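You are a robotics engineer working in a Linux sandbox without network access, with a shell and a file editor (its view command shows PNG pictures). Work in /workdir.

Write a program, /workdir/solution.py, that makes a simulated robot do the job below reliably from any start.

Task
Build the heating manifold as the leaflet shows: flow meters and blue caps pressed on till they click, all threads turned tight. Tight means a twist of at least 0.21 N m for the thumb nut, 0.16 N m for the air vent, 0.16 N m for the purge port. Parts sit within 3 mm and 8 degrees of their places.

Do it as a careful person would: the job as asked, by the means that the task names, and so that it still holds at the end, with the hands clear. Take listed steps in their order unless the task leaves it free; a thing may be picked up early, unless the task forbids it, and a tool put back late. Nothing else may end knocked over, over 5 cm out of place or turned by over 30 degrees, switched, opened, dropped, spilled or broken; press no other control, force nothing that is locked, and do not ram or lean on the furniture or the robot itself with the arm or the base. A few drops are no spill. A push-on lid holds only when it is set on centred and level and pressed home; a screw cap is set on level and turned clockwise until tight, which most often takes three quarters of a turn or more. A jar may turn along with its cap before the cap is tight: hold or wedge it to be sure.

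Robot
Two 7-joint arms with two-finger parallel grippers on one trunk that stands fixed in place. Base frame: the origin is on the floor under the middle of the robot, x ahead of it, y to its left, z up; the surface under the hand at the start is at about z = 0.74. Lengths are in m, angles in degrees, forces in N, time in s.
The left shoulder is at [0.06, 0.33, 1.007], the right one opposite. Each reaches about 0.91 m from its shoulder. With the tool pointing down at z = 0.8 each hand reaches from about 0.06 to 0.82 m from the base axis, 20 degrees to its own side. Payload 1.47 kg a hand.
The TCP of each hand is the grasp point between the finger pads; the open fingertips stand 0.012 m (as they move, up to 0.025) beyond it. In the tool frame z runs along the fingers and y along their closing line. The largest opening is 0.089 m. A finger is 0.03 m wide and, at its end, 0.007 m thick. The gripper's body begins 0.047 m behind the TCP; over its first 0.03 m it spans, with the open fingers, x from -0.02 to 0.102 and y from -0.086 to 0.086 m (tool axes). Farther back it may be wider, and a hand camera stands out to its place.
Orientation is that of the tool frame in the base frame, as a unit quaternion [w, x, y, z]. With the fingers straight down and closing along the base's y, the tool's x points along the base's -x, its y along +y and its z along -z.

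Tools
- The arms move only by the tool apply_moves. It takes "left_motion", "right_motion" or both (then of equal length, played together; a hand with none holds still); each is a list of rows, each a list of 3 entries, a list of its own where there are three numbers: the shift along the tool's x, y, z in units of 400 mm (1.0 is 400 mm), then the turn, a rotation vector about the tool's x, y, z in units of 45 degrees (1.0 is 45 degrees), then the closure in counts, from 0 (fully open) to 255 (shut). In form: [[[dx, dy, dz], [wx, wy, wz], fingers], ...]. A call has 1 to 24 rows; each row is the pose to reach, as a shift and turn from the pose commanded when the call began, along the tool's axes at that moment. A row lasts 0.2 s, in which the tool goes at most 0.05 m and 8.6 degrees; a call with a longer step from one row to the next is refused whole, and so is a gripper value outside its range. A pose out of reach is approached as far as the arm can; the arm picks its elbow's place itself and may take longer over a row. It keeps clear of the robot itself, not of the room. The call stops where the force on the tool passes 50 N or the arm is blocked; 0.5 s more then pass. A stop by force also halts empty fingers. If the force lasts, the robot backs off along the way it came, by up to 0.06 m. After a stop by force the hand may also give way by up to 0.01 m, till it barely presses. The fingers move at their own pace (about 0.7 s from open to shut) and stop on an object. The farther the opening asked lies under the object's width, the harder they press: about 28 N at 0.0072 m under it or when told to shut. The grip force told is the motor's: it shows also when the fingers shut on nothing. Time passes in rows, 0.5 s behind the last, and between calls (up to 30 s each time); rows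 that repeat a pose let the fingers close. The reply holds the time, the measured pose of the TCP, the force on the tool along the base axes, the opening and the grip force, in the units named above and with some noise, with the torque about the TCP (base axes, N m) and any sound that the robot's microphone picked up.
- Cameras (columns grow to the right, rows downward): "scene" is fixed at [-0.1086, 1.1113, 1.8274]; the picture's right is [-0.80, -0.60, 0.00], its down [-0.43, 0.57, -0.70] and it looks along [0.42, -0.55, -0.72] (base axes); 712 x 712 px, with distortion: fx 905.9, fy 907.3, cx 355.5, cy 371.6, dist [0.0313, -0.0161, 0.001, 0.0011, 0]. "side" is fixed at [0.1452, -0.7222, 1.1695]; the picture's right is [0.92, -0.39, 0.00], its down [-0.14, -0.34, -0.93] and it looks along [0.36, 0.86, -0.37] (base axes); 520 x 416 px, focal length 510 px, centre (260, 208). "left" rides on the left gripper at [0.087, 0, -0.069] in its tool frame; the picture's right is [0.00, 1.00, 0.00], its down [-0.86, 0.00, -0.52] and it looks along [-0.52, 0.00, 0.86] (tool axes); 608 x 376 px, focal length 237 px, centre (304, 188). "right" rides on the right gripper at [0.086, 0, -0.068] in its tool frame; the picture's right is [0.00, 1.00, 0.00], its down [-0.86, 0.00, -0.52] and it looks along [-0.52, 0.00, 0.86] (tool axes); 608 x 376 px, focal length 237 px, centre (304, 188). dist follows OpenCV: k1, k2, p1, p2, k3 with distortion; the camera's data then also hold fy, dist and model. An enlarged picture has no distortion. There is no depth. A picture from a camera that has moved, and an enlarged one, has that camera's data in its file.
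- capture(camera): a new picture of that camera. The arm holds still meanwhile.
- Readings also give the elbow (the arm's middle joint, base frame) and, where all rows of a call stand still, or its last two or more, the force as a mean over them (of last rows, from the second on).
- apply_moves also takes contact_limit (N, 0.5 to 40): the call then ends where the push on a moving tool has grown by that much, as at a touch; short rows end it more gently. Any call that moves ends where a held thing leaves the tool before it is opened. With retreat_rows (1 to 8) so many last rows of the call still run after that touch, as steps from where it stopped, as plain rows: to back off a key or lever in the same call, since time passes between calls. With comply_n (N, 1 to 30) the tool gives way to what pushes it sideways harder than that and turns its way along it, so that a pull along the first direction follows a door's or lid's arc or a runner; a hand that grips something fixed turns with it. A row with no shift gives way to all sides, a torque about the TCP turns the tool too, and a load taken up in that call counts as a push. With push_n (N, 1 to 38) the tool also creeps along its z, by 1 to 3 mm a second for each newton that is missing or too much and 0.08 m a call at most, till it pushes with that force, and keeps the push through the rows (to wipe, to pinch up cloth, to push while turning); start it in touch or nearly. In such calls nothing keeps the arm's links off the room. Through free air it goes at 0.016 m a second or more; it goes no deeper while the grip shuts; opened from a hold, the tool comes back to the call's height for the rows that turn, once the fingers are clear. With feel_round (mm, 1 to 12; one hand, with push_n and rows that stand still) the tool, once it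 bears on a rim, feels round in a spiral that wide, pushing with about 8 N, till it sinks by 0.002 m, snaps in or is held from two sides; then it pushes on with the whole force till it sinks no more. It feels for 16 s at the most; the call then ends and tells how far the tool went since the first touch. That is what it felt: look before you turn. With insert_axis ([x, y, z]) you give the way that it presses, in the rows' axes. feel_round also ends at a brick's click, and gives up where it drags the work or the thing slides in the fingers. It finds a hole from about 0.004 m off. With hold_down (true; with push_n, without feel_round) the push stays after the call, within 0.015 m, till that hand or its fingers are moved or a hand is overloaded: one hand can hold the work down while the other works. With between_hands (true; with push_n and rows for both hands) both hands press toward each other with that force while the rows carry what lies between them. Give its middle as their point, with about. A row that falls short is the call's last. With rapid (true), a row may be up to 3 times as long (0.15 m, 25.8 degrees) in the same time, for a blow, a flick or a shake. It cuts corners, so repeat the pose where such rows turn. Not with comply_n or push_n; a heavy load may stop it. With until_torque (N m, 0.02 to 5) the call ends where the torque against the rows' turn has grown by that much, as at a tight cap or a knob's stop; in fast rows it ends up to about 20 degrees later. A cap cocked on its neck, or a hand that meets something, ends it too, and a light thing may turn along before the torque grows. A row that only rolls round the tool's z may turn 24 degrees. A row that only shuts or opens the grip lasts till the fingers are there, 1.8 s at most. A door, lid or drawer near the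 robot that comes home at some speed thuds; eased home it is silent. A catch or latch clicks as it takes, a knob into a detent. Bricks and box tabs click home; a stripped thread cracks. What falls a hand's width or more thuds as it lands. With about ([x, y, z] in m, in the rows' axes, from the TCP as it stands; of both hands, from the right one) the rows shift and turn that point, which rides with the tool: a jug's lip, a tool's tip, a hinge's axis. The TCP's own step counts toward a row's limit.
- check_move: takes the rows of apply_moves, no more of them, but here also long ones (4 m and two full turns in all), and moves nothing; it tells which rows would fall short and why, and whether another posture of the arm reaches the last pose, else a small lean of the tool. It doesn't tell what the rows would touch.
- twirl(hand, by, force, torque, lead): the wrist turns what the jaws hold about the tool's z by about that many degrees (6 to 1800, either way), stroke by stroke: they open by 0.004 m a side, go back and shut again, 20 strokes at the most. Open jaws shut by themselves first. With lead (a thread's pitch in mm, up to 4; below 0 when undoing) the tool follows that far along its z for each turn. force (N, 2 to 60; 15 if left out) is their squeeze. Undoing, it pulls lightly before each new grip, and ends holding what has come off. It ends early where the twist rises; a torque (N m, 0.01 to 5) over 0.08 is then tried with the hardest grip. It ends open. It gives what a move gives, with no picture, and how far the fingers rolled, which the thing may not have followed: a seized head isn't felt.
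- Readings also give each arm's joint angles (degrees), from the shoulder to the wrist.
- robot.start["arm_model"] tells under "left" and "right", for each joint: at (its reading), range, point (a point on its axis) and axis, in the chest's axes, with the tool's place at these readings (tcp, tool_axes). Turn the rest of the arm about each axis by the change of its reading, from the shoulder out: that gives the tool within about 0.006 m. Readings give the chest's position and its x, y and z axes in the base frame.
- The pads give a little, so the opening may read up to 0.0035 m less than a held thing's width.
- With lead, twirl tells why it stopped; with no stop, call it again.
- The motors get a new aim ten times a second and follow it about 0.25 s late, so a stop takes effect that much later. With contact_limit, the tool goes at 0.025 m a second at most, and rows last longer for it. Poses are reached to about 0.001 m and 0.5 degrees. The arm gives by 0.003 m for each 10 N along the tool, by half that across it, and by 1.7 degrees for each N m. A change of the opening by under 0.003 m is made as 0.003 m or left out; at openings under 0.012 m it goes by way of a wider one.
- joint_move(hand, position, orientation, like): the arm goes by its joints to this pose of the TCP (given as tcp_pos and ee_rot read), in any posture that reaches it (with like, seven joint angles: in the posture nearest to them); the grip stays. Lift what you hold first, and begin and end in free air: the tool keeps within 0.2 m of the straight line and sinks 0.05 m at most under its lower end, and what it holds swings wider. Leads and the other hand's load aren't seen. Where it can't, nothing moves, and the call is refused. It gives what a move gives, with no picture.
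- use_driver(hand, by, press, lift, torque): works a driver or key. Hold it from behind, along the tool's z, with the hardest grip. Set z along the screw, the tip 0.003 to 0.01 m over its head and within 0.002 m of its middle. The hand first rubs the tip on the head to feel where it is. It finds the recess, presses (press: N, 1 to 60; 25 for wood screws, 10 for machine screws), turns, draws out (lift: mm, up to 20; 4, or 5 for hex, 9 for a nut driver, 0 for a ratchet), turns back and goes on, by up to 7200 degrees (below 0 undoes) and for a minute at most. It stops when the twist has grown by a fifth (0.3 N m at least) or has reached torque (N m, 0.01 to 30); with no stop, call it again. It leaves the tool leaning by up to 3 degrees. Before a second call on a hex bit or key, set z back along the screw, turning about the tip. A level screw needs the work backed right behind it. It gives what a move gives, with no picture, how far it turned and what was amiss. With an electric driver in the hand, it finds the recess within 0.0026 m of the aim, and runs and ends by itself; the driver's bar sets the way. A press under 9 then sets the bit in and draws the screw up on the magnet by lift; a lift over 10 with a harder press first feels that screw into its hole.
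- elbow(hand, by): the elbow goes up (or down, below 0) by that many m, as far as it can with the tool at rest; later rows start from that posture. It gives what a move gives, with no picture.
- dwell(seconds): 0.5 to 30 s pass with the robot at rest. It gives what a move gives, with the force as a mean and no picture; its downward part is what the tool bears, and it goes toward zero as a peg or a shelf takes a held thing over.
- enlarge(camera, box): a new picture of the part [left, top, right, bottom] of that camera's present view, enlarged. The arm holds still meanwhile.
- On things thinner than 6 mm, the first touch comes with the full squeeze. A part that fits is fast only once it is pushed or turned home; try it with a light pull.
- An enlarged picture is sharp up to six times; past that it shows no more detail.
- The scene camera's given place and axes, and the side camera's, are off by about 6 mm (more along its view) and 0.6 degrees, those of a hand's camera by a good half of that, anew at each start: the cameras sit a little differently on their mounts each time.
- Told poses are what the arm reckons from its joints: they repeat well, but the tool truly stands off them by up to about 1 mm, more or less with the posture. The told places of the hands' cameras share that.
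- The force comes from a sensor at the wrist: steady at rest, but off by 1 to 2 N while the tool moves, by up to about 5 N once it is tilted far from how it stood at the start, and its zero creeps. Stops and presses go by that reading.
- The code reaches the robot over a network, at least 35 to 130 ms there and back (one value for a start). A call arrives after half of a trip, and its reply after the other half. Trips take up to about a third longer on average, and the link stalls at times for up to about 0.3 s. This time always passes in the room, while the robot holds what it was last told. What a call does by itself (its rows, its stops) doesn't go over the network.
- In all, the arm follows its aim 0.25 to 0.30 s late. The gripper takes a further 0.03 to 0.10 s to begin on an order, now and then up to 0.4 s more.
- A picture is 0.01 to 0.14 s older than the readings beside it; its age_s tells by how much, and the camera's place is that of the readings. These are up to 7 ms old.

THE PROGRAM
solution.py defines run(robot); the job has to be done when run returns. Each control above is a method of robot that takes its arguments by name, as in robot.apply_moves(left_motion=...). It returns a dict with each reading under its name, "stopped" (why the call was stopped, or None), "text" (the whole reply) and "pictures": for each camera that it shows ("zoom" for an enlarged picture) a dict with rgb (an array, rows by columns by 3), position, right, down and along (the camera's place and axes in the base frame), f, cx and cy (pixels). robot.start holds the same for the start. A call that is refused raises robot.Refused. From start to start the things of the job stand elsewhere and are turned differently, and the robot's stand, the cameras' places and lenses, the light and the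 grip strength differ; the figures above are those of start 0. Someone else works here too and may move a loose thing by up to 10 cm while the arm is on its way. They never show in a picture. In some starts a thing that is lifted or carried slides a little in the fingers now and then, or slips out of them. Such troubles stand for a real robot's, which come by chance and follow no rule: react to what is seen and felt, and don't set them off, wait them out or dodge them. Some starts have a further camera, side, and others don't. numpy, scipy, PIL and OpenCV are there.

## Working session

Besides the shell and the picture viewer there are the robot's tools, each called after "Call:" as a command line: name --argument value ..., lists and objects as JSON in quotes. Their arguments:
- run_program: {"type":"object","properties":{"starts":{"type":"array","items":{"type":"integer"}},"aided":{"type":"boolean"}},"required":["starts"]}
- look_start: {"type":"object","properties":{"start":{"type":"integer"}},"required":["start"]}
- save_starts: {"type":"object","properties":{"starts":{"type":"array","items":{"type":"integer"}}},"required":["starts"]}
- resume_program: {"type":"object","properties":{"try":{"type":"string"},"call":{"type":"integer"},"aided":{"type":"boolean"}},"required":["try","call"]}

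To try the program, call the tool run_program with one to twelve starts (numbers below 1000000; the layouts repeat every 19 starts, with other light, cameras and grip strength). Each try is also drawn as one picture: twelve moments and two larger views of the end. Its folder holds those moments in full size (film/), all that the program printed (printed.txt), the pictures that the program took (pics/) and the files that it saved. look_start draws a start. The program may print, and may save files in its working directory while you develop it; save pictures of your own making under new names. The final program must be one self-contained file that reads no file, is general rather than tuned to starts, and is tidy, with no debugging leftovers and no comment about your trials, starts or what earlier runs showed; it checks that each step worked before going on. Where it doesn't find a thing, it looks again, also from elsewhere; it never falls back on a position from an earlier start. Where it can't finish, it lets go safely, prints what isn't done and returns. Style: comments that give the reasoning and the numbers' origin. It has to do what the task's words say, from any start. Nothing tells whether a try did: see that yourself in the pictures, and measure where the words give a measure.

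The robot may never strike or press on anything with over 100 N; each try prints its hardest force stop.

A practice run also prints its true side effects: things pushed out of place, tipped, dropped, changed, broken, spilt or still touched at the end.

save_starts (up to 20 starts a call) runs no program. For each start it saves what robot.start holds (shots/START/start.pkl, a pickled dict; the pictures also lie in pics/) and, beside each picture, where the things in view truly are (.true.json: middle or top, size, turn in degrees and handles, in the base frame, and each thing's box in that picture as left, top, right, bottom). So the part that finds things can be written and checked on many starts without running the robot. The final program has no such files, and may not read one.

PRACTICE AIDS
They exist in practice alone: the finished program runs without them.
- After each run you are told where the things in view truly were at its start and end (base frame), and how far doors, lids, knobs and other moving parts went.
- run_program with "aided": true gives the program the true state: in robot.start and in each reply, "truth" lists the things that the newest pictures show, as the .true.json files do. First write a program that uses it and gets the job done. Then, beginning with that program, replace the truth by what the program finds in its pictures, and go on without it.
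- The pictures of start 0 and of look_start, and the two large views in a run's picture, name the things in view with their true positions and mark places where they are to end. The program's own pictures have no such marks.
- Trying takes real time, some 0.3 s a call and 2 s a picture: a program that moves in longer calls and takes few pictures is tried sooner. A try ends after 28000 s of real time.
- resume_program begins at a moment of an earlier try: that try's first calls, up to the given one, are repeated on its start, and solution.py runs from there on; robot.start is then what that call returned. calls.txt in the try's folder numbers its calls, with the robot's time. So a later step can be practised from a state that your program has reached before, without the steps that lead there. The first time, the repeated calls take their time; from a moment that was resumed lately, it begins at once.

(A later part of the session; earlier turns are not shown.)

View /workdir/v/a.png

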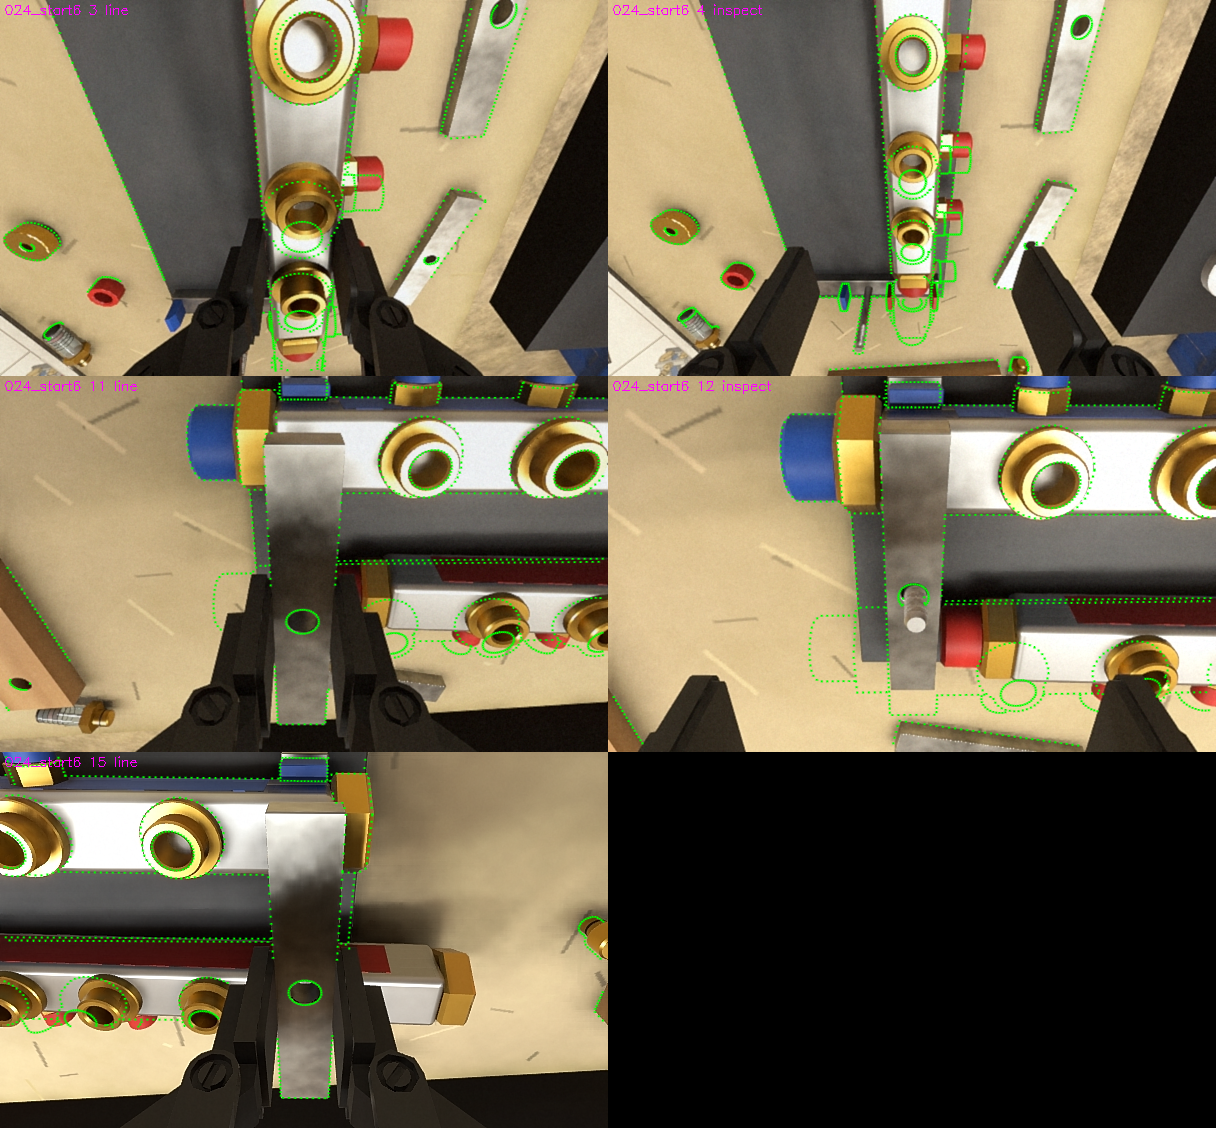

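```bash
cd /workdir && ls && wc -l src/*.py && cat src/a_base.py src/b_shapes.py
```

```text
S.pkl
base.py
build.py
cal.pkl
cal0.npy
col.pkl
dev
ed.py
exp.py
fit0.py
found.pkl
lg.sh
lib.py
mont.py
off.py
pics
plot.py
runs
shots
show.py
solution.py
src
start0
sv.py
t1.py
t10.py
t11.py
t12.py
t13.py
t14.py
t15.py
t16.py
t17.py
t18.py
t19.py
t2.py
t20.py
t21.py
t22.py
t23.py
t24.py
t25.py
t26.py
t3.py
t4.py
t5.py
t6.py
t7.py
t8.py
t9.py
v
x3.npy
   77 src/a_base.py
  183 src/b_shapes.py
  232 src/c_fit.py
  182 src/c_search.py
  185 src/d_hand.py
  213 src/e_plan.py
   94 src/f_bench.py
  222 src/g_work.py
 1388 total
"""Builds the heating manifold that the leaflet shows.

Lengths are in mm, angles in degrees and forces in N.  The world frame is the
base frame with z counted from the table top.  A pose is a 4 x 4 matrix.
"""
from functools import cache, cached_property
from itertools import product
from typing import NamedTuple

import cv2
import numpy as np
from numpy.linalg import inv, norm
from scipy import ndimage
from scipy.spatial import ConvexHull
from scipy.spatial.transform import Rotation

TABLE = np.array([0.0, 0.0, 740.0])     # the world's origin in the base frame (task text)
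UP = np.array([0.0, 0.0, 1.0])


class Trouble(Exception):
    """A step did not go as planned; the caller looks again and tries anew."""


# ------------------------------------------------------------------ geometry

def pose(at=(0, 0, 0), rotation=np.eye(3)):
    result = np.eye(4)
    result[:3, :3], result[:3, 3] = rotation, at
    return result


def turn(x=0, y=0, z=0):
    """The pose that turns by this rotation vector."""
    return pose(rotation=Rotation.from_rotvec([x, y, z], degrees=True).as_matrix())


def shift(x=0, y=0, z=0):
    return pose((x, y, z))


def carry(frame, points):
    """Points given in a frame, expressed in that frame's parent."""
    return np.asarray(points) @ frame[:3, :3].T + frame[:3, 3]


def rotation_vector(frame):
    return Rotation.from_matrix(frame[:3, :3]).as_rotvec(degrees=True)


def heading(vector):
    return np.degrees(np.arctan2(vector[1], vector[0]))


def angle_between(a, b):
    return np.degrees(np.arctan2(norm(np.cross(a, b)), np.dot(a, b)))


def wrap(angle):
    return (angle + 180) % 360 - 180


def swing(a, b):
    """The shortest turn that takes direction a to direction b, as a rotation vector."""
    axis = np.cross(a, b)
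    return axis / (norm(axis) + 1e-12) * angle_between(a, b)


def tool_pose(at, yaw, tilt=0):
    """Fingers down, the camera behind them as seen along yaw; tilt raises the camera."""
    return shift(*at) @ turn(z=yaw) @ turn(y=tilt + 180)


def lean_and_yaw(tool):
    """Splits a tool's orientation into its lean from straight down and its yaw."""
    lean = swing(-UP, tool[:3, 2])
    return lean, heading(-(turn(*-lean) @ tool)[:3, 0])


# -------------------------------------------------------------------- shapes
# Every thing is a few convex solids.  Their sizes were measured in close pictures.

MATERIALS = ('table', 'brass', 'steel', 'red', 'blue', 'black', 'sheet', 'wood', 'paper', 'hole', 'unsure')


class Solid:
    def __init__(self, material, corners):
        self.material, self.corners = MATERIALS.index(material), np.array(corners, float)
        planes = ConvexHull(self.corners).equations
        self.planes = planes[np.unique(planes.round(3), axis=0, return_index=True)[1]]
        self.middle = (self.corners.min(0) + self.corners.max(0)) / 2
        self.radius = norm(self.corners - self.middle, axis=1).max()


def box(material, xs, ys, zs, at=np.eye(4)):
    return Solid(material, carry(at, [(x, y, z) for x in xs for y in ys for z in zs]))


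def lathe(material, *profile, sides=24, at=np.eye(4)):
    """A solid of revolution from (radius, height) pairs; with six sides, a flat faces x."""
    angles = (np.arange(sides) + 0.5) * 2 * np.pi / sides
    return Solid(material, carry(at, [(r * np.cos(a), r * np.sin(a), z) for r, z in profile for a in angles]))


def rod(material, radius, low, high, **options):
    return lathe(material, (radius, low), (radius, high), **options)


def hole(radius, height, at=np.eye(4)):
    """A hole shows as a dark disc on the face that it opens in."""
    return rod('hole', radius, height - 0.05, height + 0.05, at=at)


def cast(origin, rays, things):
    """For each ray: how far along it the first solid is, which one that is, and its material."""
    reach = np.full(len(rays), np.inf)
    struck, material = np.full(len(rays), None), np.zeros(len(rays), int)
    squares = (rays ** 2).sum(1)
    for thing in things:
        start, local = carry(inv(thing.pose), origin), rays @ thing.pose[:3, :3]
        for solid in thing.kind.solids:
            gap = solid.middle - start
            near = np.flatnonzero(gap @ gap - (local @ gap) ** 2 / squares < solid.radius ** 2)
            if not len(near):
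                continue
            rate = local[near] @ solid.planes[:, :3].T + 1e-12
            meet = -(solid.planes[:, :3] @ start + solid.planes[:, 3]) / rate
            enter = np.where(rate < 0, meet, -np.inf).max(1)
            first = (enter > 0) & (enter < np.where(rate > 0, meet, np.inf).min(1)) & (enter < reach[near])
            near = near[first]
            reach[near], struck[near], material[near] = enter[first], solid, solid.material
    return reach, struck, material


def grid(xs, ys):
    return np.stack(np.meshgrid(xs, ys, indexing='ij'), -1).reshape(-1, 2)


class Kind:
    """What all things of one name share.

    Round parts have their foot at the origin and their axis along z; long ones lie along y.
    rests names the ways that it can rest on the table, each as a turn about y.
    """

    def __init__(self, name, solids, count=1, long=False, **rests):
        self.name, self.solids, self.count, self.long = name, solids, count, long
        self.corners = np.vstack([solid.corners for solid in solids])
        self.low, self.high = self.corners.min(0), self.corners.max(0)
        self.middle = np.array([0, 0, (self.low[2] + self.high[2]) / 2])
        self.radius = norm(self.corners - self.middle, axis=1).max()
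        self.rests = {}
        for rest, angle in dict(upright=0, **rests).items():
            turned = turn(y=angle) @ shift(*-self.middle)
            self.rests[rest] = shift(z=-carry(turned, self.corners)[:, 2].min()) @ turned


class Thing:
    def __init__(self, kind, at):
        self.kind, self.pose = kind, at
        self.perched = False        # it happens to rest on another thing
        self.host = None            # the thing that it was put in or on

    @property
    def middle(self):
        return carry(self.pose, self.kind.middle)

    @property
    def axis(self):
        return self.pose[:3, 2]

    @property
    def corners(self):
        return carry(self.pose, self.kind.corners)

    def from_above(self, spacing):
        """Points of its upper surface in a square grid, with their materials."""
        low, high = self.corners.min(0), self.corners.max(0)
        spots = grid(*(np.arange(low[i] + (high[i] - low[i]) % spacing / 2, high[i], spacing) for i in (0, 1)))
        eye = self.middle + UP * 1e5
        rays = np.c_[spots, np.zeros(len(spots))] - eye
        reach, _, material = cast(eye, rays, [self])
        seen = np.isfinite(reach)
        return eye + rays[seen] * reach[seen, None], material[seen]


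PORTS = (80, 30, -20, -78)      # along a bar from its middle, from the coloured end on
PORT_TOP = 30                   # over the bar's axis
BAR_SIDEWAYS, BAR_HEIGHT, STUD_OUT, STUD_TOP = 42.3, 32, 122.7, 74      # on the plate
BLOCK_HOLES, BLOCK_TOP = (-90, -30, 30, 90), 18.5


def bar_solids(colour, outward):
    along = turn(x=-90) @ turn(z=90)
    solids = [Solid('steel', [(x * s, y, z * t) for x, z in ((16, 13.5), (15.3, 15.3), (13.5, 16))
                              for y in (-133, 133) for s in (-1, 1) for t in (-1, 1)]),
              box(colour, (-16.3, 16.3), (-107, 107), (-11, 11)),
              rod('brass', 20.8, 133, 147, sides=6, at=along), rod('brass', 20.8, -147, -133, sides=6, at=along),
              lathe(colour, (15, 147), (15, 165), (13, 167), at=along)]
    for y in PORTS:
        solids += [rod('brass', 14.8, 16, 20, at=shift(y=y)), rod('brass', 10.3, 20, PORT_TOP, at=shift(y=y)),
                   hole(7.1, PORT_TOP, shift(y=y))]
    for y in PORTS[:3]:
        outlet = shift(y=y) @ turn(y=90 * outward)
        solids += [rod('brass', 9.3, 16, 23, sides=6, at=outlet), rod(colour, 8, 23, 35, at=outlet)]
    return solids


def plate_solids():
    solids = [box('sheet', (-75, 75), (-150, 150), (0, 4.5))]
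    for end in (shift(y=STUD_OUT), shift(y=-STUD_OUT)):
        solids += [box('steel', (-70, 70), (-10, 10), (4.5, 16), end), rod('steel', 3.8, 16, STUD_TOP, at=end)]
        solids += [box(colour, (side * inner, side * (inner + 5.9)), (-9, 9), (16, 33), end)
                   for colour, side in (('red', -1), ('blue', 1)) for inner in (18.8, 60)]
    return solids


PLATE = Kind('back plate', plate_solids(), long=True)
BLOCK = Kind('wooden block', [box('wood', (-25, 25), (-120, 120), (0, BLOCK_TOP))]
             + [hole(6.9, BLOCK_TOP, shift(y=y)) for y in BLOCK_HOLES], 2, long=True)
LEAFLET = Kind('leaflet', [box('paper', (0, 2), (-210, 210), (0, 297), turn(y=30)),
                           box('unsure', (6, 230), (-210, 210), (0, 2))], long=True)
SUPPLY = Kind('supply bar', bar_solids('red', -1), long=True)
RETURN = Kind('return bar', bar_solids('blue', 1), long=True)
STRAP = Kind('clamp strap', [box('steel', (-10, 10), (-60, 60), (0, 10)), hole(5.5, 10)], 2, long=True)
NUT = Kind('thumb nut', [rod('brass', 9, 0, 4), rod('brass', 14.7, 4, 14), hole(4.5, 14)], 2)
METER = Kind('flow meter', [lathe('brass', (5, 0), (6, 1), (6, 12)), rod('brass', 11.8, 12, 20, sides=6),
                            rod('steel', 7.5, 20, 55), rod('black', 7.5, 55, 58)], 3, lying=94)
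RING = Kind('lock ring', [rod('red', 12.7, 0, 12), rod('unsure', 8.2, 11.9, 12.1)], 3)
INSERT = Kind('valve insert', [lathe('brass', (5, 0), (6, 1), (6, 12)), lathe('brass', (9.4, 12), (9.4, 22), (8.4, 23)),
                               rod('steel', 2.5, 23, 28)], 3)
CAP = Kind('valve cap', [lathe('blue', (15, 0), (15, 29), (13, 31))], 3)
PURGE = Kind('purge port', [rod('brass', 5.6, 0, 10), rod('steel', 9, 10, 19), rod('steel', 15, 19, 33, sides=6),
                            rod('black', 13, 33, 48)], lying=90)
VENT = Kind('air vent', [rod('brass', 5.7, 0, 10), rod('brass', 11, 10, 16, sides=6),
                         lathe('brass', (12, 16), (15, 19), (15, 54), (13, 56)), rod('red', 5, 56, 64)], lying=90)
MOUNT = Kind('arm mount', [rod('unsure', 75, 0, 380)])
KINDS = (PLATE, LEAFLET, SUPPLY, RETURN, BLOCK, STRAP, VENT, METER, PURGE, CAP, NUT, RING, INSERT)


def tongue(half_width, ys, zs, radius):
    """A plate with rounded corners, as the fingers are made of."""
    arc = np.linspace(0, np.pi / 2, 5)
    return Solid('black', [(side * (half_width - radius + radius * np.cos(a)), y, z)
                           for a in arc for side in (-1, 1) for y in ys
                           for z in (zs[1] - radius + radius * np.sin(a), zs[0] + radius - radius * np.sin(a))])


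# A finger, from the middle of its pad's face at the height of its tip: pad, plate, rib and linkage.
FINGER = Kind('finger', [tongue(14.89, (0, 2.13), (-39.6, -1.59), 4.07), tongue(15.39, (2.13, 6.96), (-40, 0), 4.18),
                         tongue(7.37, (6, 13.93), (-50, -7.39), 7.36), box('unsure', (-17, 17), (1, 50), (-80, -37))])


def fingertip(opening):
    """How far the tips stand beyond the TCP: they swing on links 55 mm long."""
    return 12 + np.sqrt(55 ** 2 - (opening / 2 - 8.98) ** 2) - 42.04


def fingers(tool, opening):
    return [Thing(FINGER, tool @ turn(z=side) @ shift(0, opening / 2, fingertip(opening))) for side in (0, 180)]
```

```bash
cd /workdir && cat src/c_fit.py src/c_search.py
```

```text
# ------------------------------------------------------------------ pictures

# How each material shows, measured against the table's colour in the same picture: the mean and
# spread of log(red / green), log(blue / green) and log brightness.  Metal has shade and glare.
COLOURS = (
    ('table', (-0.005, 0.005, 0.0), (0.014, 0.022, 0.11)),
    ('table', (0.005, -0.005, -0.3), (0.016, 0.028, 0.17)),
    ('wood', (0.095, -0.05, 0.0), (0.028, 0.04, 0.13)),
    ('wood', (0.16, -0.16, -0.5), (0.035, 0.05, 0.3)),
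    ('brass', (0.2, -0.62, -0.6), (0.055, 0.18, 0.25)),
    ('brass', (0.07, -0.39, -0.12), (0.06, 0.15, 0.2)),
    ('brass', (-0.1, 0.02, 0.27), (0.035, 0.15, 0.11)),
    ('steel', (-0.115, 0.25, 0.28), (0.027, 0.04, 0.12)),
    ('steel', (-0.08, 0.18, -0.2), (0.035, 0.055, 0.3)),
    ('sheet', (-0.105, 0.245, -0.52), (0.018, 0.028, 0.16)),
    ('red', (0.75, 0.05, -1.0), (0.25, 0.1, 0.35)),
    ('blue', (-0.39, 0.72, -0.72), (0.14, 0.13, 0.33)),
    ('black', (-0.06, 0.17, -1.15), (0.045, 0.08, 0.35)),
    ('hole', (0.13, -0.25, -0.9), (0.11, 0.28, 0.43)),
    ('paper', (-0.085, 0.18, 0.09), (0.035, 0.04, 0.26)))
CLIPPED = 240


def tint(colours):
    logs = np.log(np.asarray(colours, np.float32) + 10)     # the 10 calms the grain of dark pixels
    return np.stack([logs[..., 0] - logs[..., 1], logs[..., 2] - logs[..., 1], logs[..., 1]], -1)


def table_tint(images):
    """The table's colour in a camera's pictures: the middle one of their tan pixels."""
    colours = np.vstack([image[::4, ::4].reshape(-1, 3) for image in images])
    tints = tint(colours)
    tan = (abs(tints - (0.15, -0.35, 5.2)) < (0.15, 0.17, 0.5)).all(1)
    return np.r_[np.median(tints[tan & (colours[:, 0] < CLIPPED), 0]), np.median(tints[tan, 1:], 0)]


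class View:
    """A picture from a hand's camera, with how the hand stood."""

    def __init__(self, picture, hand):
        self.image = cv2.GaussianBlur(np.asarray(picture['rgb'], np.float32), (0, 0), 0.9)
        self.size = np.array(self.image.shape[1::-1])
        self.focal = picture['f']
        self.centre = np.array([picture['cx'], picture['cy']]) - 0.5    # told from the pixel's corner
        self.hand, self.tool, self.opening = hand, hand.pose, hand.opening

    @property
    def camera(self):
        return self.tool @ self.hand.mount

    @property
    def fingers(self):
        return fingers(self.tool, self.opening)

    def project(self, points):
        """Pixels and depths of points."""
        local = carry(inv(self.camera), points)
        depth = np.maximum(local[..., 2], 1.0)
        return local[..., :2] / depth[..., None] * self.focal + self.centre, depth

    def inside(self, pixels, margin=0):
        return ((pixels >= margin) & (pixels <= self.size - 1 - margin)).all(-1)

    def cover(self, things, margin=0):
        """For each material, the pixels that solids of it cover, hidden or not."""
        masks = np.zeros((len(MATERIALS), *self.image.shape[:2]), np.uint8)
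        for thing in things:
            for solid in thing.kind.solids:
                pixels, depth = self.project(carry(thing.pose, solid.corners))
                if depth.min() > 5:
                    hull = cv2.convexHull(pixels.astype(np.int32))
                    cv2.fillConvexPoly(masks[solid.material], hull, 1)
                    cv2.polylines(masks[solid.material], [hull], True, 1, int(2 * margin * self.focal / depth.mean()) + 1)
        return masks

    @cached_property
    def likeness(self):
        """For each material, whether each pixel could show it (0 to 1): within 20 to 1 of the likeliest."""
        tints, clipped = tint(self.image) - np.float32(self.hand.table_tint), self.image[..., 0] > CLIPPED
        some = tints[::4, ::4]
        table = (norm(some[..., :2], axis=2) < 0.04) | (clipped[::4, ::4] & (abs(some[..., 1]) < 0.03))
        if table.mean() > 0.05:
            tints[..., 2] -= np.median(some[table, 2])      # each picture is exposed anew
        logs = np.full((len(MATERIALS), *tints.shape[:2]), -99, np.float32)
        for material, mean, spread in COLOURS:
            gaps = (tints - np.float32(mean)) / np.float32(spread)
            gaps[..., 0] *= ~clipped | (gaps[..., 0] > 0)       # a clipped pixel may be redder than it shows
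            squares = (gaps ** 2).sum(2)
            index = MATERIALS.index(material)
            logs[index] = np.maximum(logs[index], -6.5 * np.log1p(squares / 10) - np.log(spread).sum())
        likeness = 1 / (1 + np.exp(np.minimum(logs.max(0) - logs - 3, 30)))
        hole, paper = MATERIALS.index('hole'), MATERIALS.index('paper')
        likeness[hole] = np.maximum(likeness[hole], 0.5)                        # it may show what is under it
        likeness[paper] = np.maximum(likeness[paper], 0.5 * (1 - likeness[0]))  # it is printed in all colours
        return likeness

    def cast(self, pixels, things):
        camera = self.camera
        rays = np.c_[(pixels - self.centre) / self.focal, np.ones(len(pixels))] @ camera[:3, :3].T
        return cast(camera[:3, 3], rays, things)

    def outline(self, things, others):
        """Points along the things' visible edges between materials, their normals in the picture,
        and which of them border on the table."""
        points, normals, owners = [], [], []
        for thing in things:
            for solid in thing.kind.solids:
                if MATERIALS[solid.material] == 'unsure':
                    continue
                corners = carry(thing.pose, solid.corners)
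                pixels, depth = self.project(corners)
                if depth.min() < 20 or (pixels.max(0) < 0).any() or (pixels.min(0) > self.size).any():
                    continue
                hull = cv2.convexHull(pixels.astype(np.float32), returnPoints=False)[:, 0]
                after = np.roll(hull, -1)
                sides = pixels[after] - pixels[hull]
                lengths = norm(sides, axis=1) + 1e-9
                ends = np.cumsum(lengths)
                marks = np.arange(1, ends[-1], np.clip(ends[-1] / 40, 2, 6))
                side = np.searchsorted(ends, marks)
                left = ((ends[side] - marks) / lengths[side])[:, None]
                points.append(corners[hull[side]] * left + corners[after[side]] * (1 - left))
                normals.append((sides[:, ::-1] * [1, -1] / lengths[:, None])[side])
                owners += [solid] * len(marks)
        if not owners:
            return [], [], []
        points, normals, owners = np.vstack(points), np.vstack(normals), np.array(owners)
        pixels, depth = self.project(points)
        keep = self.inside(pixels, 4)
        points, normals, owners, pixels, depth = (a[keep] for a in (points, normals, owners, pixels, depth))
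        _, struck, within = self.cast(pixels - 0.7 * normals, things + others)
        behind, _, without = self.cast(pixels + 1.5 * normals, things + others)
        keep = (struck == owners) & (behind > depth - 0.7) & (within != without) & (without != MATERIALS.index('unsure'))
        return points[keep], normals[keep], without[keep] == 0

    def edges(self, pixels, normals, bordering, width):
        """Offsets along each normal, and how much of an edge lies at each (0 to 1).

        A change of colour counts more than one of brightness, which shadows also make.
        Where the table should begin, a line without its colour behind it is likely print.
        """
        offsets = np.arange(-width - 2, width + 2.01, 0.5)
        spots = (pixels[:, None] + offsets[:, None] * normals[:, None]).astype(np.float32)
        colours = cv2.remap(self.image, spots, None, cv2.INTER_CUBIC, borderMode=cv2.BORDER_REPLICATE)
        change, hue = colours[:, 2:] - colours[:, :-2], colours[:, 1:-1] + 10
        brighter = (change * hue).sum(2) / norm(hue, axis=2)
        step = np.sqrt(brighter ** 2 + 6 * np.maximum((change ** 2).sum(2) - brighter ** 2, 0))
        before, here, after = step[:, :-2], step[:, 1:-1], step[:, 2:]
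        peak = (here >= before) & (here > after)
        between = 0.25 * (before - after) / np.where(peak, before - 2 * here + after, np.inf)
        strength = peak * here ** 2 / (here ** 2 + 10 ** 2)
        if self.hand.table_tint is not None and bordering.any():
            table = cv2.remap(self.likeness[0], spots[bordering], None, cv2.INTER_LINEAR, borderMode=cv2.BORDER_REPLICATE)
            strength[bordering] *= 0.2 + 0.8 * ndimage.maximum_filter1d(table, 9, origin=-4)[:, 2:-2]
        return offsets[2:-2] + between, strength


def align(sights, frame, freedom, scales, worth):
    """The rigid motion that lays outlines best on the pictures' edges.

    sights(motion) lists, for each picture, (view, the moved things, things that may hide them).
    The motion is about frame's origin; freedom is how far it likely goes along and about
    frame's axes.  Each outline point is drawn to the edges within a scale (mm) of it, from
    coarse to fine.  The points of one picture err alike, so together they count as only
    worth points.  Also returns the share of the outline that found an edge.
    """
    stiffness = 1 / (np.array(freedom, float) ** 2 + 1e-8)
    total, support = np.zeros(6), 0.0
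    motion = np.eye(4)
    for scale in scales:
        found = []
        for view, things, others in sights(motion):
            points, normals, bordering = view.outline(things, others)
            if len(points) < 5:
                continue
            pixels, depth = view.project(points)
            density = view.focal / depth
            blur = np.maximum(scale * density, 0.7)
            offsets, strength = view.edges(pixels, normals, bordering, np.ceil(min(2.5 * blur.max(), 80)))
            slope = -((pixels - view.centre) * normals).sum(1) / view.focal
            push = (np.c_[normals, slope] * density[:, None]) @ view.camera[:3, :3].T @ frame[:3, :3]
            arm = carry(inv(frame), points) - total[:3]
            found.append((np.c_[push, np.radians(np.cross(arm, push))], offsets, strength, blur,
                          np.maximum(0.3 * density, 0.7) * np.sqrt(max(len(points) / worth, 1))))
        if not found:
            return motion, 0.0
        step = np.zeros(6)
        for _ in range(12):
            matrix, pull, trusts = np.diag(stiffness), -stiffness * total, []
            for rates, offsets, strength, blur, noise in found:
                weights = strength * np.exp(-0.5 * ((offsets - (rates @ step)[:, None]) / blur[:, None]) ** 2)
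                sums = weights.sum(1)
                trusts.append(sums / (sums + 0.15))
                weighted = rates * (trusts[-1] / noise ** 2)[:, None]
                matrix = matrix + weighted.T @ rates
                pull = pull + weighted.T @ ((weights * offsets).sum(1) / (sums + 1e-9))
            step = np.linalg.solve(matrix, pull)
        total, support = total + step, np.concatenate(trusts).mean()
        motion = frame @ shift(*total[:3]) @ turn(*total[3:]) @ inv(frame)
    return motion, support


def fit(things, views, others, freedom, scales, frame=None):
    """Moves the things, as one body, to where the views show them; returns the support."""
    def sights(motion):
        moved = [Thing(thing.kind, motion @ thing.pose) for thing in things]
        return [(view, moved, list(others) + view.fingers) for view in views]

    motion, support = align(sights, shift(*things[0].middle) if frame is None else frame, freedom, scales, 15)
    for thing in things:
        thing.pose = motion @ thing.pose
    return support


def calibrate(hand, views):
    """Corrects the camera's place on the hand so that the fingers stand where they show.

    It is told to within a few mm and some tenths of a degree (task text).
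    """
    for view in views:
        view.tool = np.eye(4)

    def sights(motion):
        return [(view, [Thing(FINGER, motion @ finger.pose) for finger in view.fingers], []) for view in views]

    motion, support = align(sights, hand.mount, (3, 3, 4, 0.3, 0.3, 0.3), (4, 3, 2, 1, 0.5, 0.3), np.inf)
    # Seen from four sides, a part shows that the fingers alone give a camera that is 0.75 mm
    # too near the tool's axis and is pitched 0.1 degrees short.
    hand.mount = shift(0.75, 0, 25) @ turn(y=0.1) @ shift(z=-25) @ inv(motion) @ hand.mount
    return support


# ------------------------------------------------------------ finding things

def look_down(view, images, spots, height):
    """The values of the view's images at these spots of a level plane; zero outside the picture."""
    pixels, _ = view.project(np.concatenate([spots, np.full((*spots.shape[:2], 1), height)], 2))
    return [cv2.remap(image, np.clip(pixels, -9, 9999).astype(np.float32), None, cv2.INTER_LINEAR) for image in images]


def plan(area, cell):
    """The spots of a grid over an area, which is given by its lowest and highest x and y."""
    return np.stack(np.meshgrid(*(np.arange(*ends, cell) for ends in np.transpose(area)), indexing='ij'), -1)


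def find_table(views):
    """The area of the table top, from the rows and columns in which its colour shows.

    The floor has that colour too, so the near end is put where the robot's own stand ends.
    """
    spots = plan([(400, -900), (1100, 1200)], 5)
    bare = sum(look_down(view, [(view.likeness[0] - 0.5) * ~view.cover(view.fingers, 2).any(0)], spots, 0)[0]
               for view in views) > 0.1
    columns = np.flatnonzero(bare[:80].mean(0) > 0.75)
    rows = np.flatnonzero(bare[:, columns].mean(1) > 0.5)
    return np.array([(180, spots[0, columns[0], 1]), spots[rows[-1], columns[-1]]], float) + [(0, 10), (-35, -10)]


def unexplained(view, known):
    """For each pixel, how far the known things leave it open (0 to 1)."""
    masks = view.cover(known, 1.5)
    explained = (masks * view.likeness).max(0)
    printed = masks[[MATERIALS.index('paper'), MATERIALS.index('unsure')]].any(0)
    return cv2.erode(1 - explained, np.ones((2, 2))) * ~(printed | view.cover(view.fingers, 1).any(0))


def template(kind, rest, cell):
    """80 points of a resting thing's upper surface and 30 of the table round it, with their materials."""
    thing = Thing(kind, rest)
    points, materials = thing.from_above(cell)
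    # Rare materials count for more, since they tell which way round a thing is.
    weights = np.bincount(materials)[materials] ** -0.5 * (materials != MATERIALS.index('unsure'))
    chosen = np.searchsorted(np.cumsum(weights), (np.arange(80) + 0.5) / 80 * weights.sum())
    rim = (thing.corners[:, None, :2] + 2 * cell * np.array([(1, 0), (0, 1), (-1, 0), (0, -1)])).reshape(-1, 2)
    rim = rim[ConvexHull(rim).vertices]
    rim = np.vstack([rim, rim[0]])
    along = np.r_[0, np.cumsum(norm(np.diff(rim, axis=0), axis=1))]
    marks = np.arange(30) / 30 * along[-1]
    rim = np.c_[np.interp(marks, along, rim[:, 0]), np.interp(marks, along, rim[:, 1]), np.zeros(30)]
    return np.vstack([points[chosen], rim]), np.r_[materials[chosen], np.zeros(30, int)]


def suspects(kind, views, openness, area):
    """The poses at which the kind's template best matches the colours that the views show."""
    cell = float(np.clip(kind.radius / 25, 2.5, 6))
    spots, found = plan(area, cell), []

    @cache
    def layer(material, height):
        votes, weights = sum(np.array(look_down(view, [(view.likeness[material] - 0.5) * weight, weight], spots, height))
                             for view, weight in zip(views, openness))
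        return 2 * votes / (weights + 0.2)

    for name, rest in kind.rests.items():
        points, materials = template(kind, rest, cell)
        keys, layers = np.unique(np.c_[materials, np.round(points[:, 2] / 2 / cell)].astype(int), axis=0, return_inverse=True)
        maps = np.array([layer(material, level * 2 * cell) for material, level in keys], np.float32)
        rows, columns = np.nonzero(ndimage.maximum_filter(maps[1:].max(0), 5) > 0.3)
        border = int(abs(points).max() * 1.5 / cell) + 2
        maps = np.pad(maps, ((0, 0), (border, border), (border, border)))
        strides = np.array(maps.strides) // maps.itemsize
        starts = (rows + border) * strides[1] + columns + border
        yaws = (np.arange(-45, 46, 3) if kind is LEAFLET else np.arange(0, 360, 6) if kind.long
                else np.arange(0, 360, 15) if name == 'lying' else [0])
        scores = np.zeros((len(yaws), len(rows)), np.float32)
        for row, yaw in zip(scores, yaws):
            for offset in np.c_[layers, np.round(carry(turn(z=yaw), points)[:, :2] / cell)].astype(int) @ strides:
                row += maps.ravel()[starts + offset]
        best = scores.max(0) / len(points)
        for _ in range(kind.count + (2 if kind.long else 8)):
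            if not (best > 0.2).any():
                break
            peak = best.argmax()
            at = spots[rows[peak], columns[peak]]
            found.append(Thing(kind, shift(*at) @ turn(z=yaws[scores[:, peak].argmax()]) @ rest))
            best[norm(spots[rows, columns] - at, axis=1) < np.clip(kind.radius, 20, 60)] = -1
    return found


def neighbours(thing, others, gap=150):
    return [other for other in others if other is not thing
            and norm(other.middle - thing.middle) < other.kind.radius + thing.kind.radius + gap]


def agreement(thing, views, others):
    """How well the views' colours bear the thing out (0 to 1), and how much of it they show.

    It must have its own colours, other ones than the place would have without it, and end
    where it should: 2 to 6 mm outside its outline the surroundings show.
    """
    others = neighbours(thing, others)
    hits, counts, shown = np.zeros(3), np.zeros(3), 0
    for view in views:
        pixels, depth = view.project(thing.corners)
        if depth.min() < 10 or not view.inside(pixels).any():
            continue
        step = max(np.ptp(pixels, axis=0).max() / 50, 1)
        rim = np.ceil(max(6 * view.focal / depth.mean(), 5) / step)
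        xs, ys = (np.arange(low, high, step) for low, high in zip(pixels.min(0) - rim * step, pixels.max(0) + rim * step))
        pixels = grid(xs, ys).round()
        reach, _, material = view.cast(pixels, [thing])
        before, _, behind = view.cast(pixels, others + view.fingers)
        apart = ndimage.distance_transform_edt(np.isinf(reach).reshape(len(xs), -1)).ravel()
        on = np.isfinite(reach) & (material != MATERIALS.index('unsure'))
        front = on & (reach < before) & view.inside(pixels)
        around = (apart > rim / 3) & (apart <= rim) & (behind != MATERIALS.index('unsure')) & view.inside(pixels)
        shown += front.sum() / max(on.sum(), 1)
        for index, (part, expected) in enumerate(((front, material), (around, behind), (front, behind))):
            columns, rows = pixels[part].astype(int).T
            hits[index] += view.likeness[expected[part], rows, columns].sum()
            counts[index] += part.sum()
    own, surroundings, anyway = hits / np.maximum(counts, 1)
    return own * surroundings * min((1 - anyway) / 0.4, 1), shown


def settle(thing, views, others, play=6):
    """Fits a resting thing from at most about play mm off; returns the support.

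    One that lies on another thing may also be higher or lower than thought, and slanted.
    """
    views = [view for view in views if view.inside(view.project(thing.corners)[0]).any()]
    scales = [scale for scale in (8, 4, 2, 1, 0.5) if scale <= play * 0.7]
    loose = 2 * thing.perched
    return fit([thing], views, neighbours(thing, others), (play, play, loose, loose, loose, play), scales)


def perch(thing, others):
    """Raises a small thing onto whatever long thing is under its middle."""
    supports = [other for other in others if other.kind.long and other.kind is not LEAFLET]
    drop = cast(thing.middle * (1, 1, 0) + UP * 200, -UP[None], supports)[0][0]
    if np.isfinite(drop) and thing.kind.radius < 100:
        thing.pose, thing.perched = shift(z=200 - drop) @ thing.pose, True


def find(kinds, views, known, area):
    """Adds to known the things of these kinds that it lacks and the views show, the surest first.

    What is found explains its pixels away, so a further round may bring out more.
    """
    def wanted(kind):
        return sum(thing.kind is kind for thing in known) < kind.count

    kinds = [kind for kind in kinds if wanted(kind)]
    openness = [unexplained(view, known) for view in views] if kinds else []
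    judged = []
    for kind in kinds:
        for thing in suspects(kind, views, openness, area):
            perch(thing, known)
            if agreement(thing, views, known)[0] > 0.15:
                support = settle(thing, views, known, 12 if kind.long else 6)
                colour, shown = agreement(thing, views, known)
                judged.append((colour * support * min(shown / min(0.6, 40 / kind.radius), 1), thing, colour, support, shown))
    new = []
    for sureness, thing, *rest in sorted(judged, key=lambda pair: -pair[0]):
        thing.dbg=(sureness,*rest)
        # Real things mostly score 0.4 to 0.8, chance likenesses under 0.3; doubtful ones wait a round.
        if (sureness > (0.35 if new else SURE) and wanted(thing.kind)
                and not any(overlap(thing, other) for other in known)):
            known.append(thing)
            new.append(thing)
        elif not any(overlap(thing, other) for other in known): REJ.append(thing)
    return new + find(kinds, views, known, area) if new else []
SURE=.25
REJ=[]

def overlap(one, other):
    """Whether two things would take up the same room."""
    for thing, holder in ((one, other), (other, one)):
        middles = carry(inv(holder.pose) @ thing.pose, [solid.middle for solid in thing.kind.solids])
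        if any((middles @ solid.planes[:, :3].T + solid.planes[:, 3]).max(1).min() < 2 for solid in holder.kind.solids):
            return True
    return False
```

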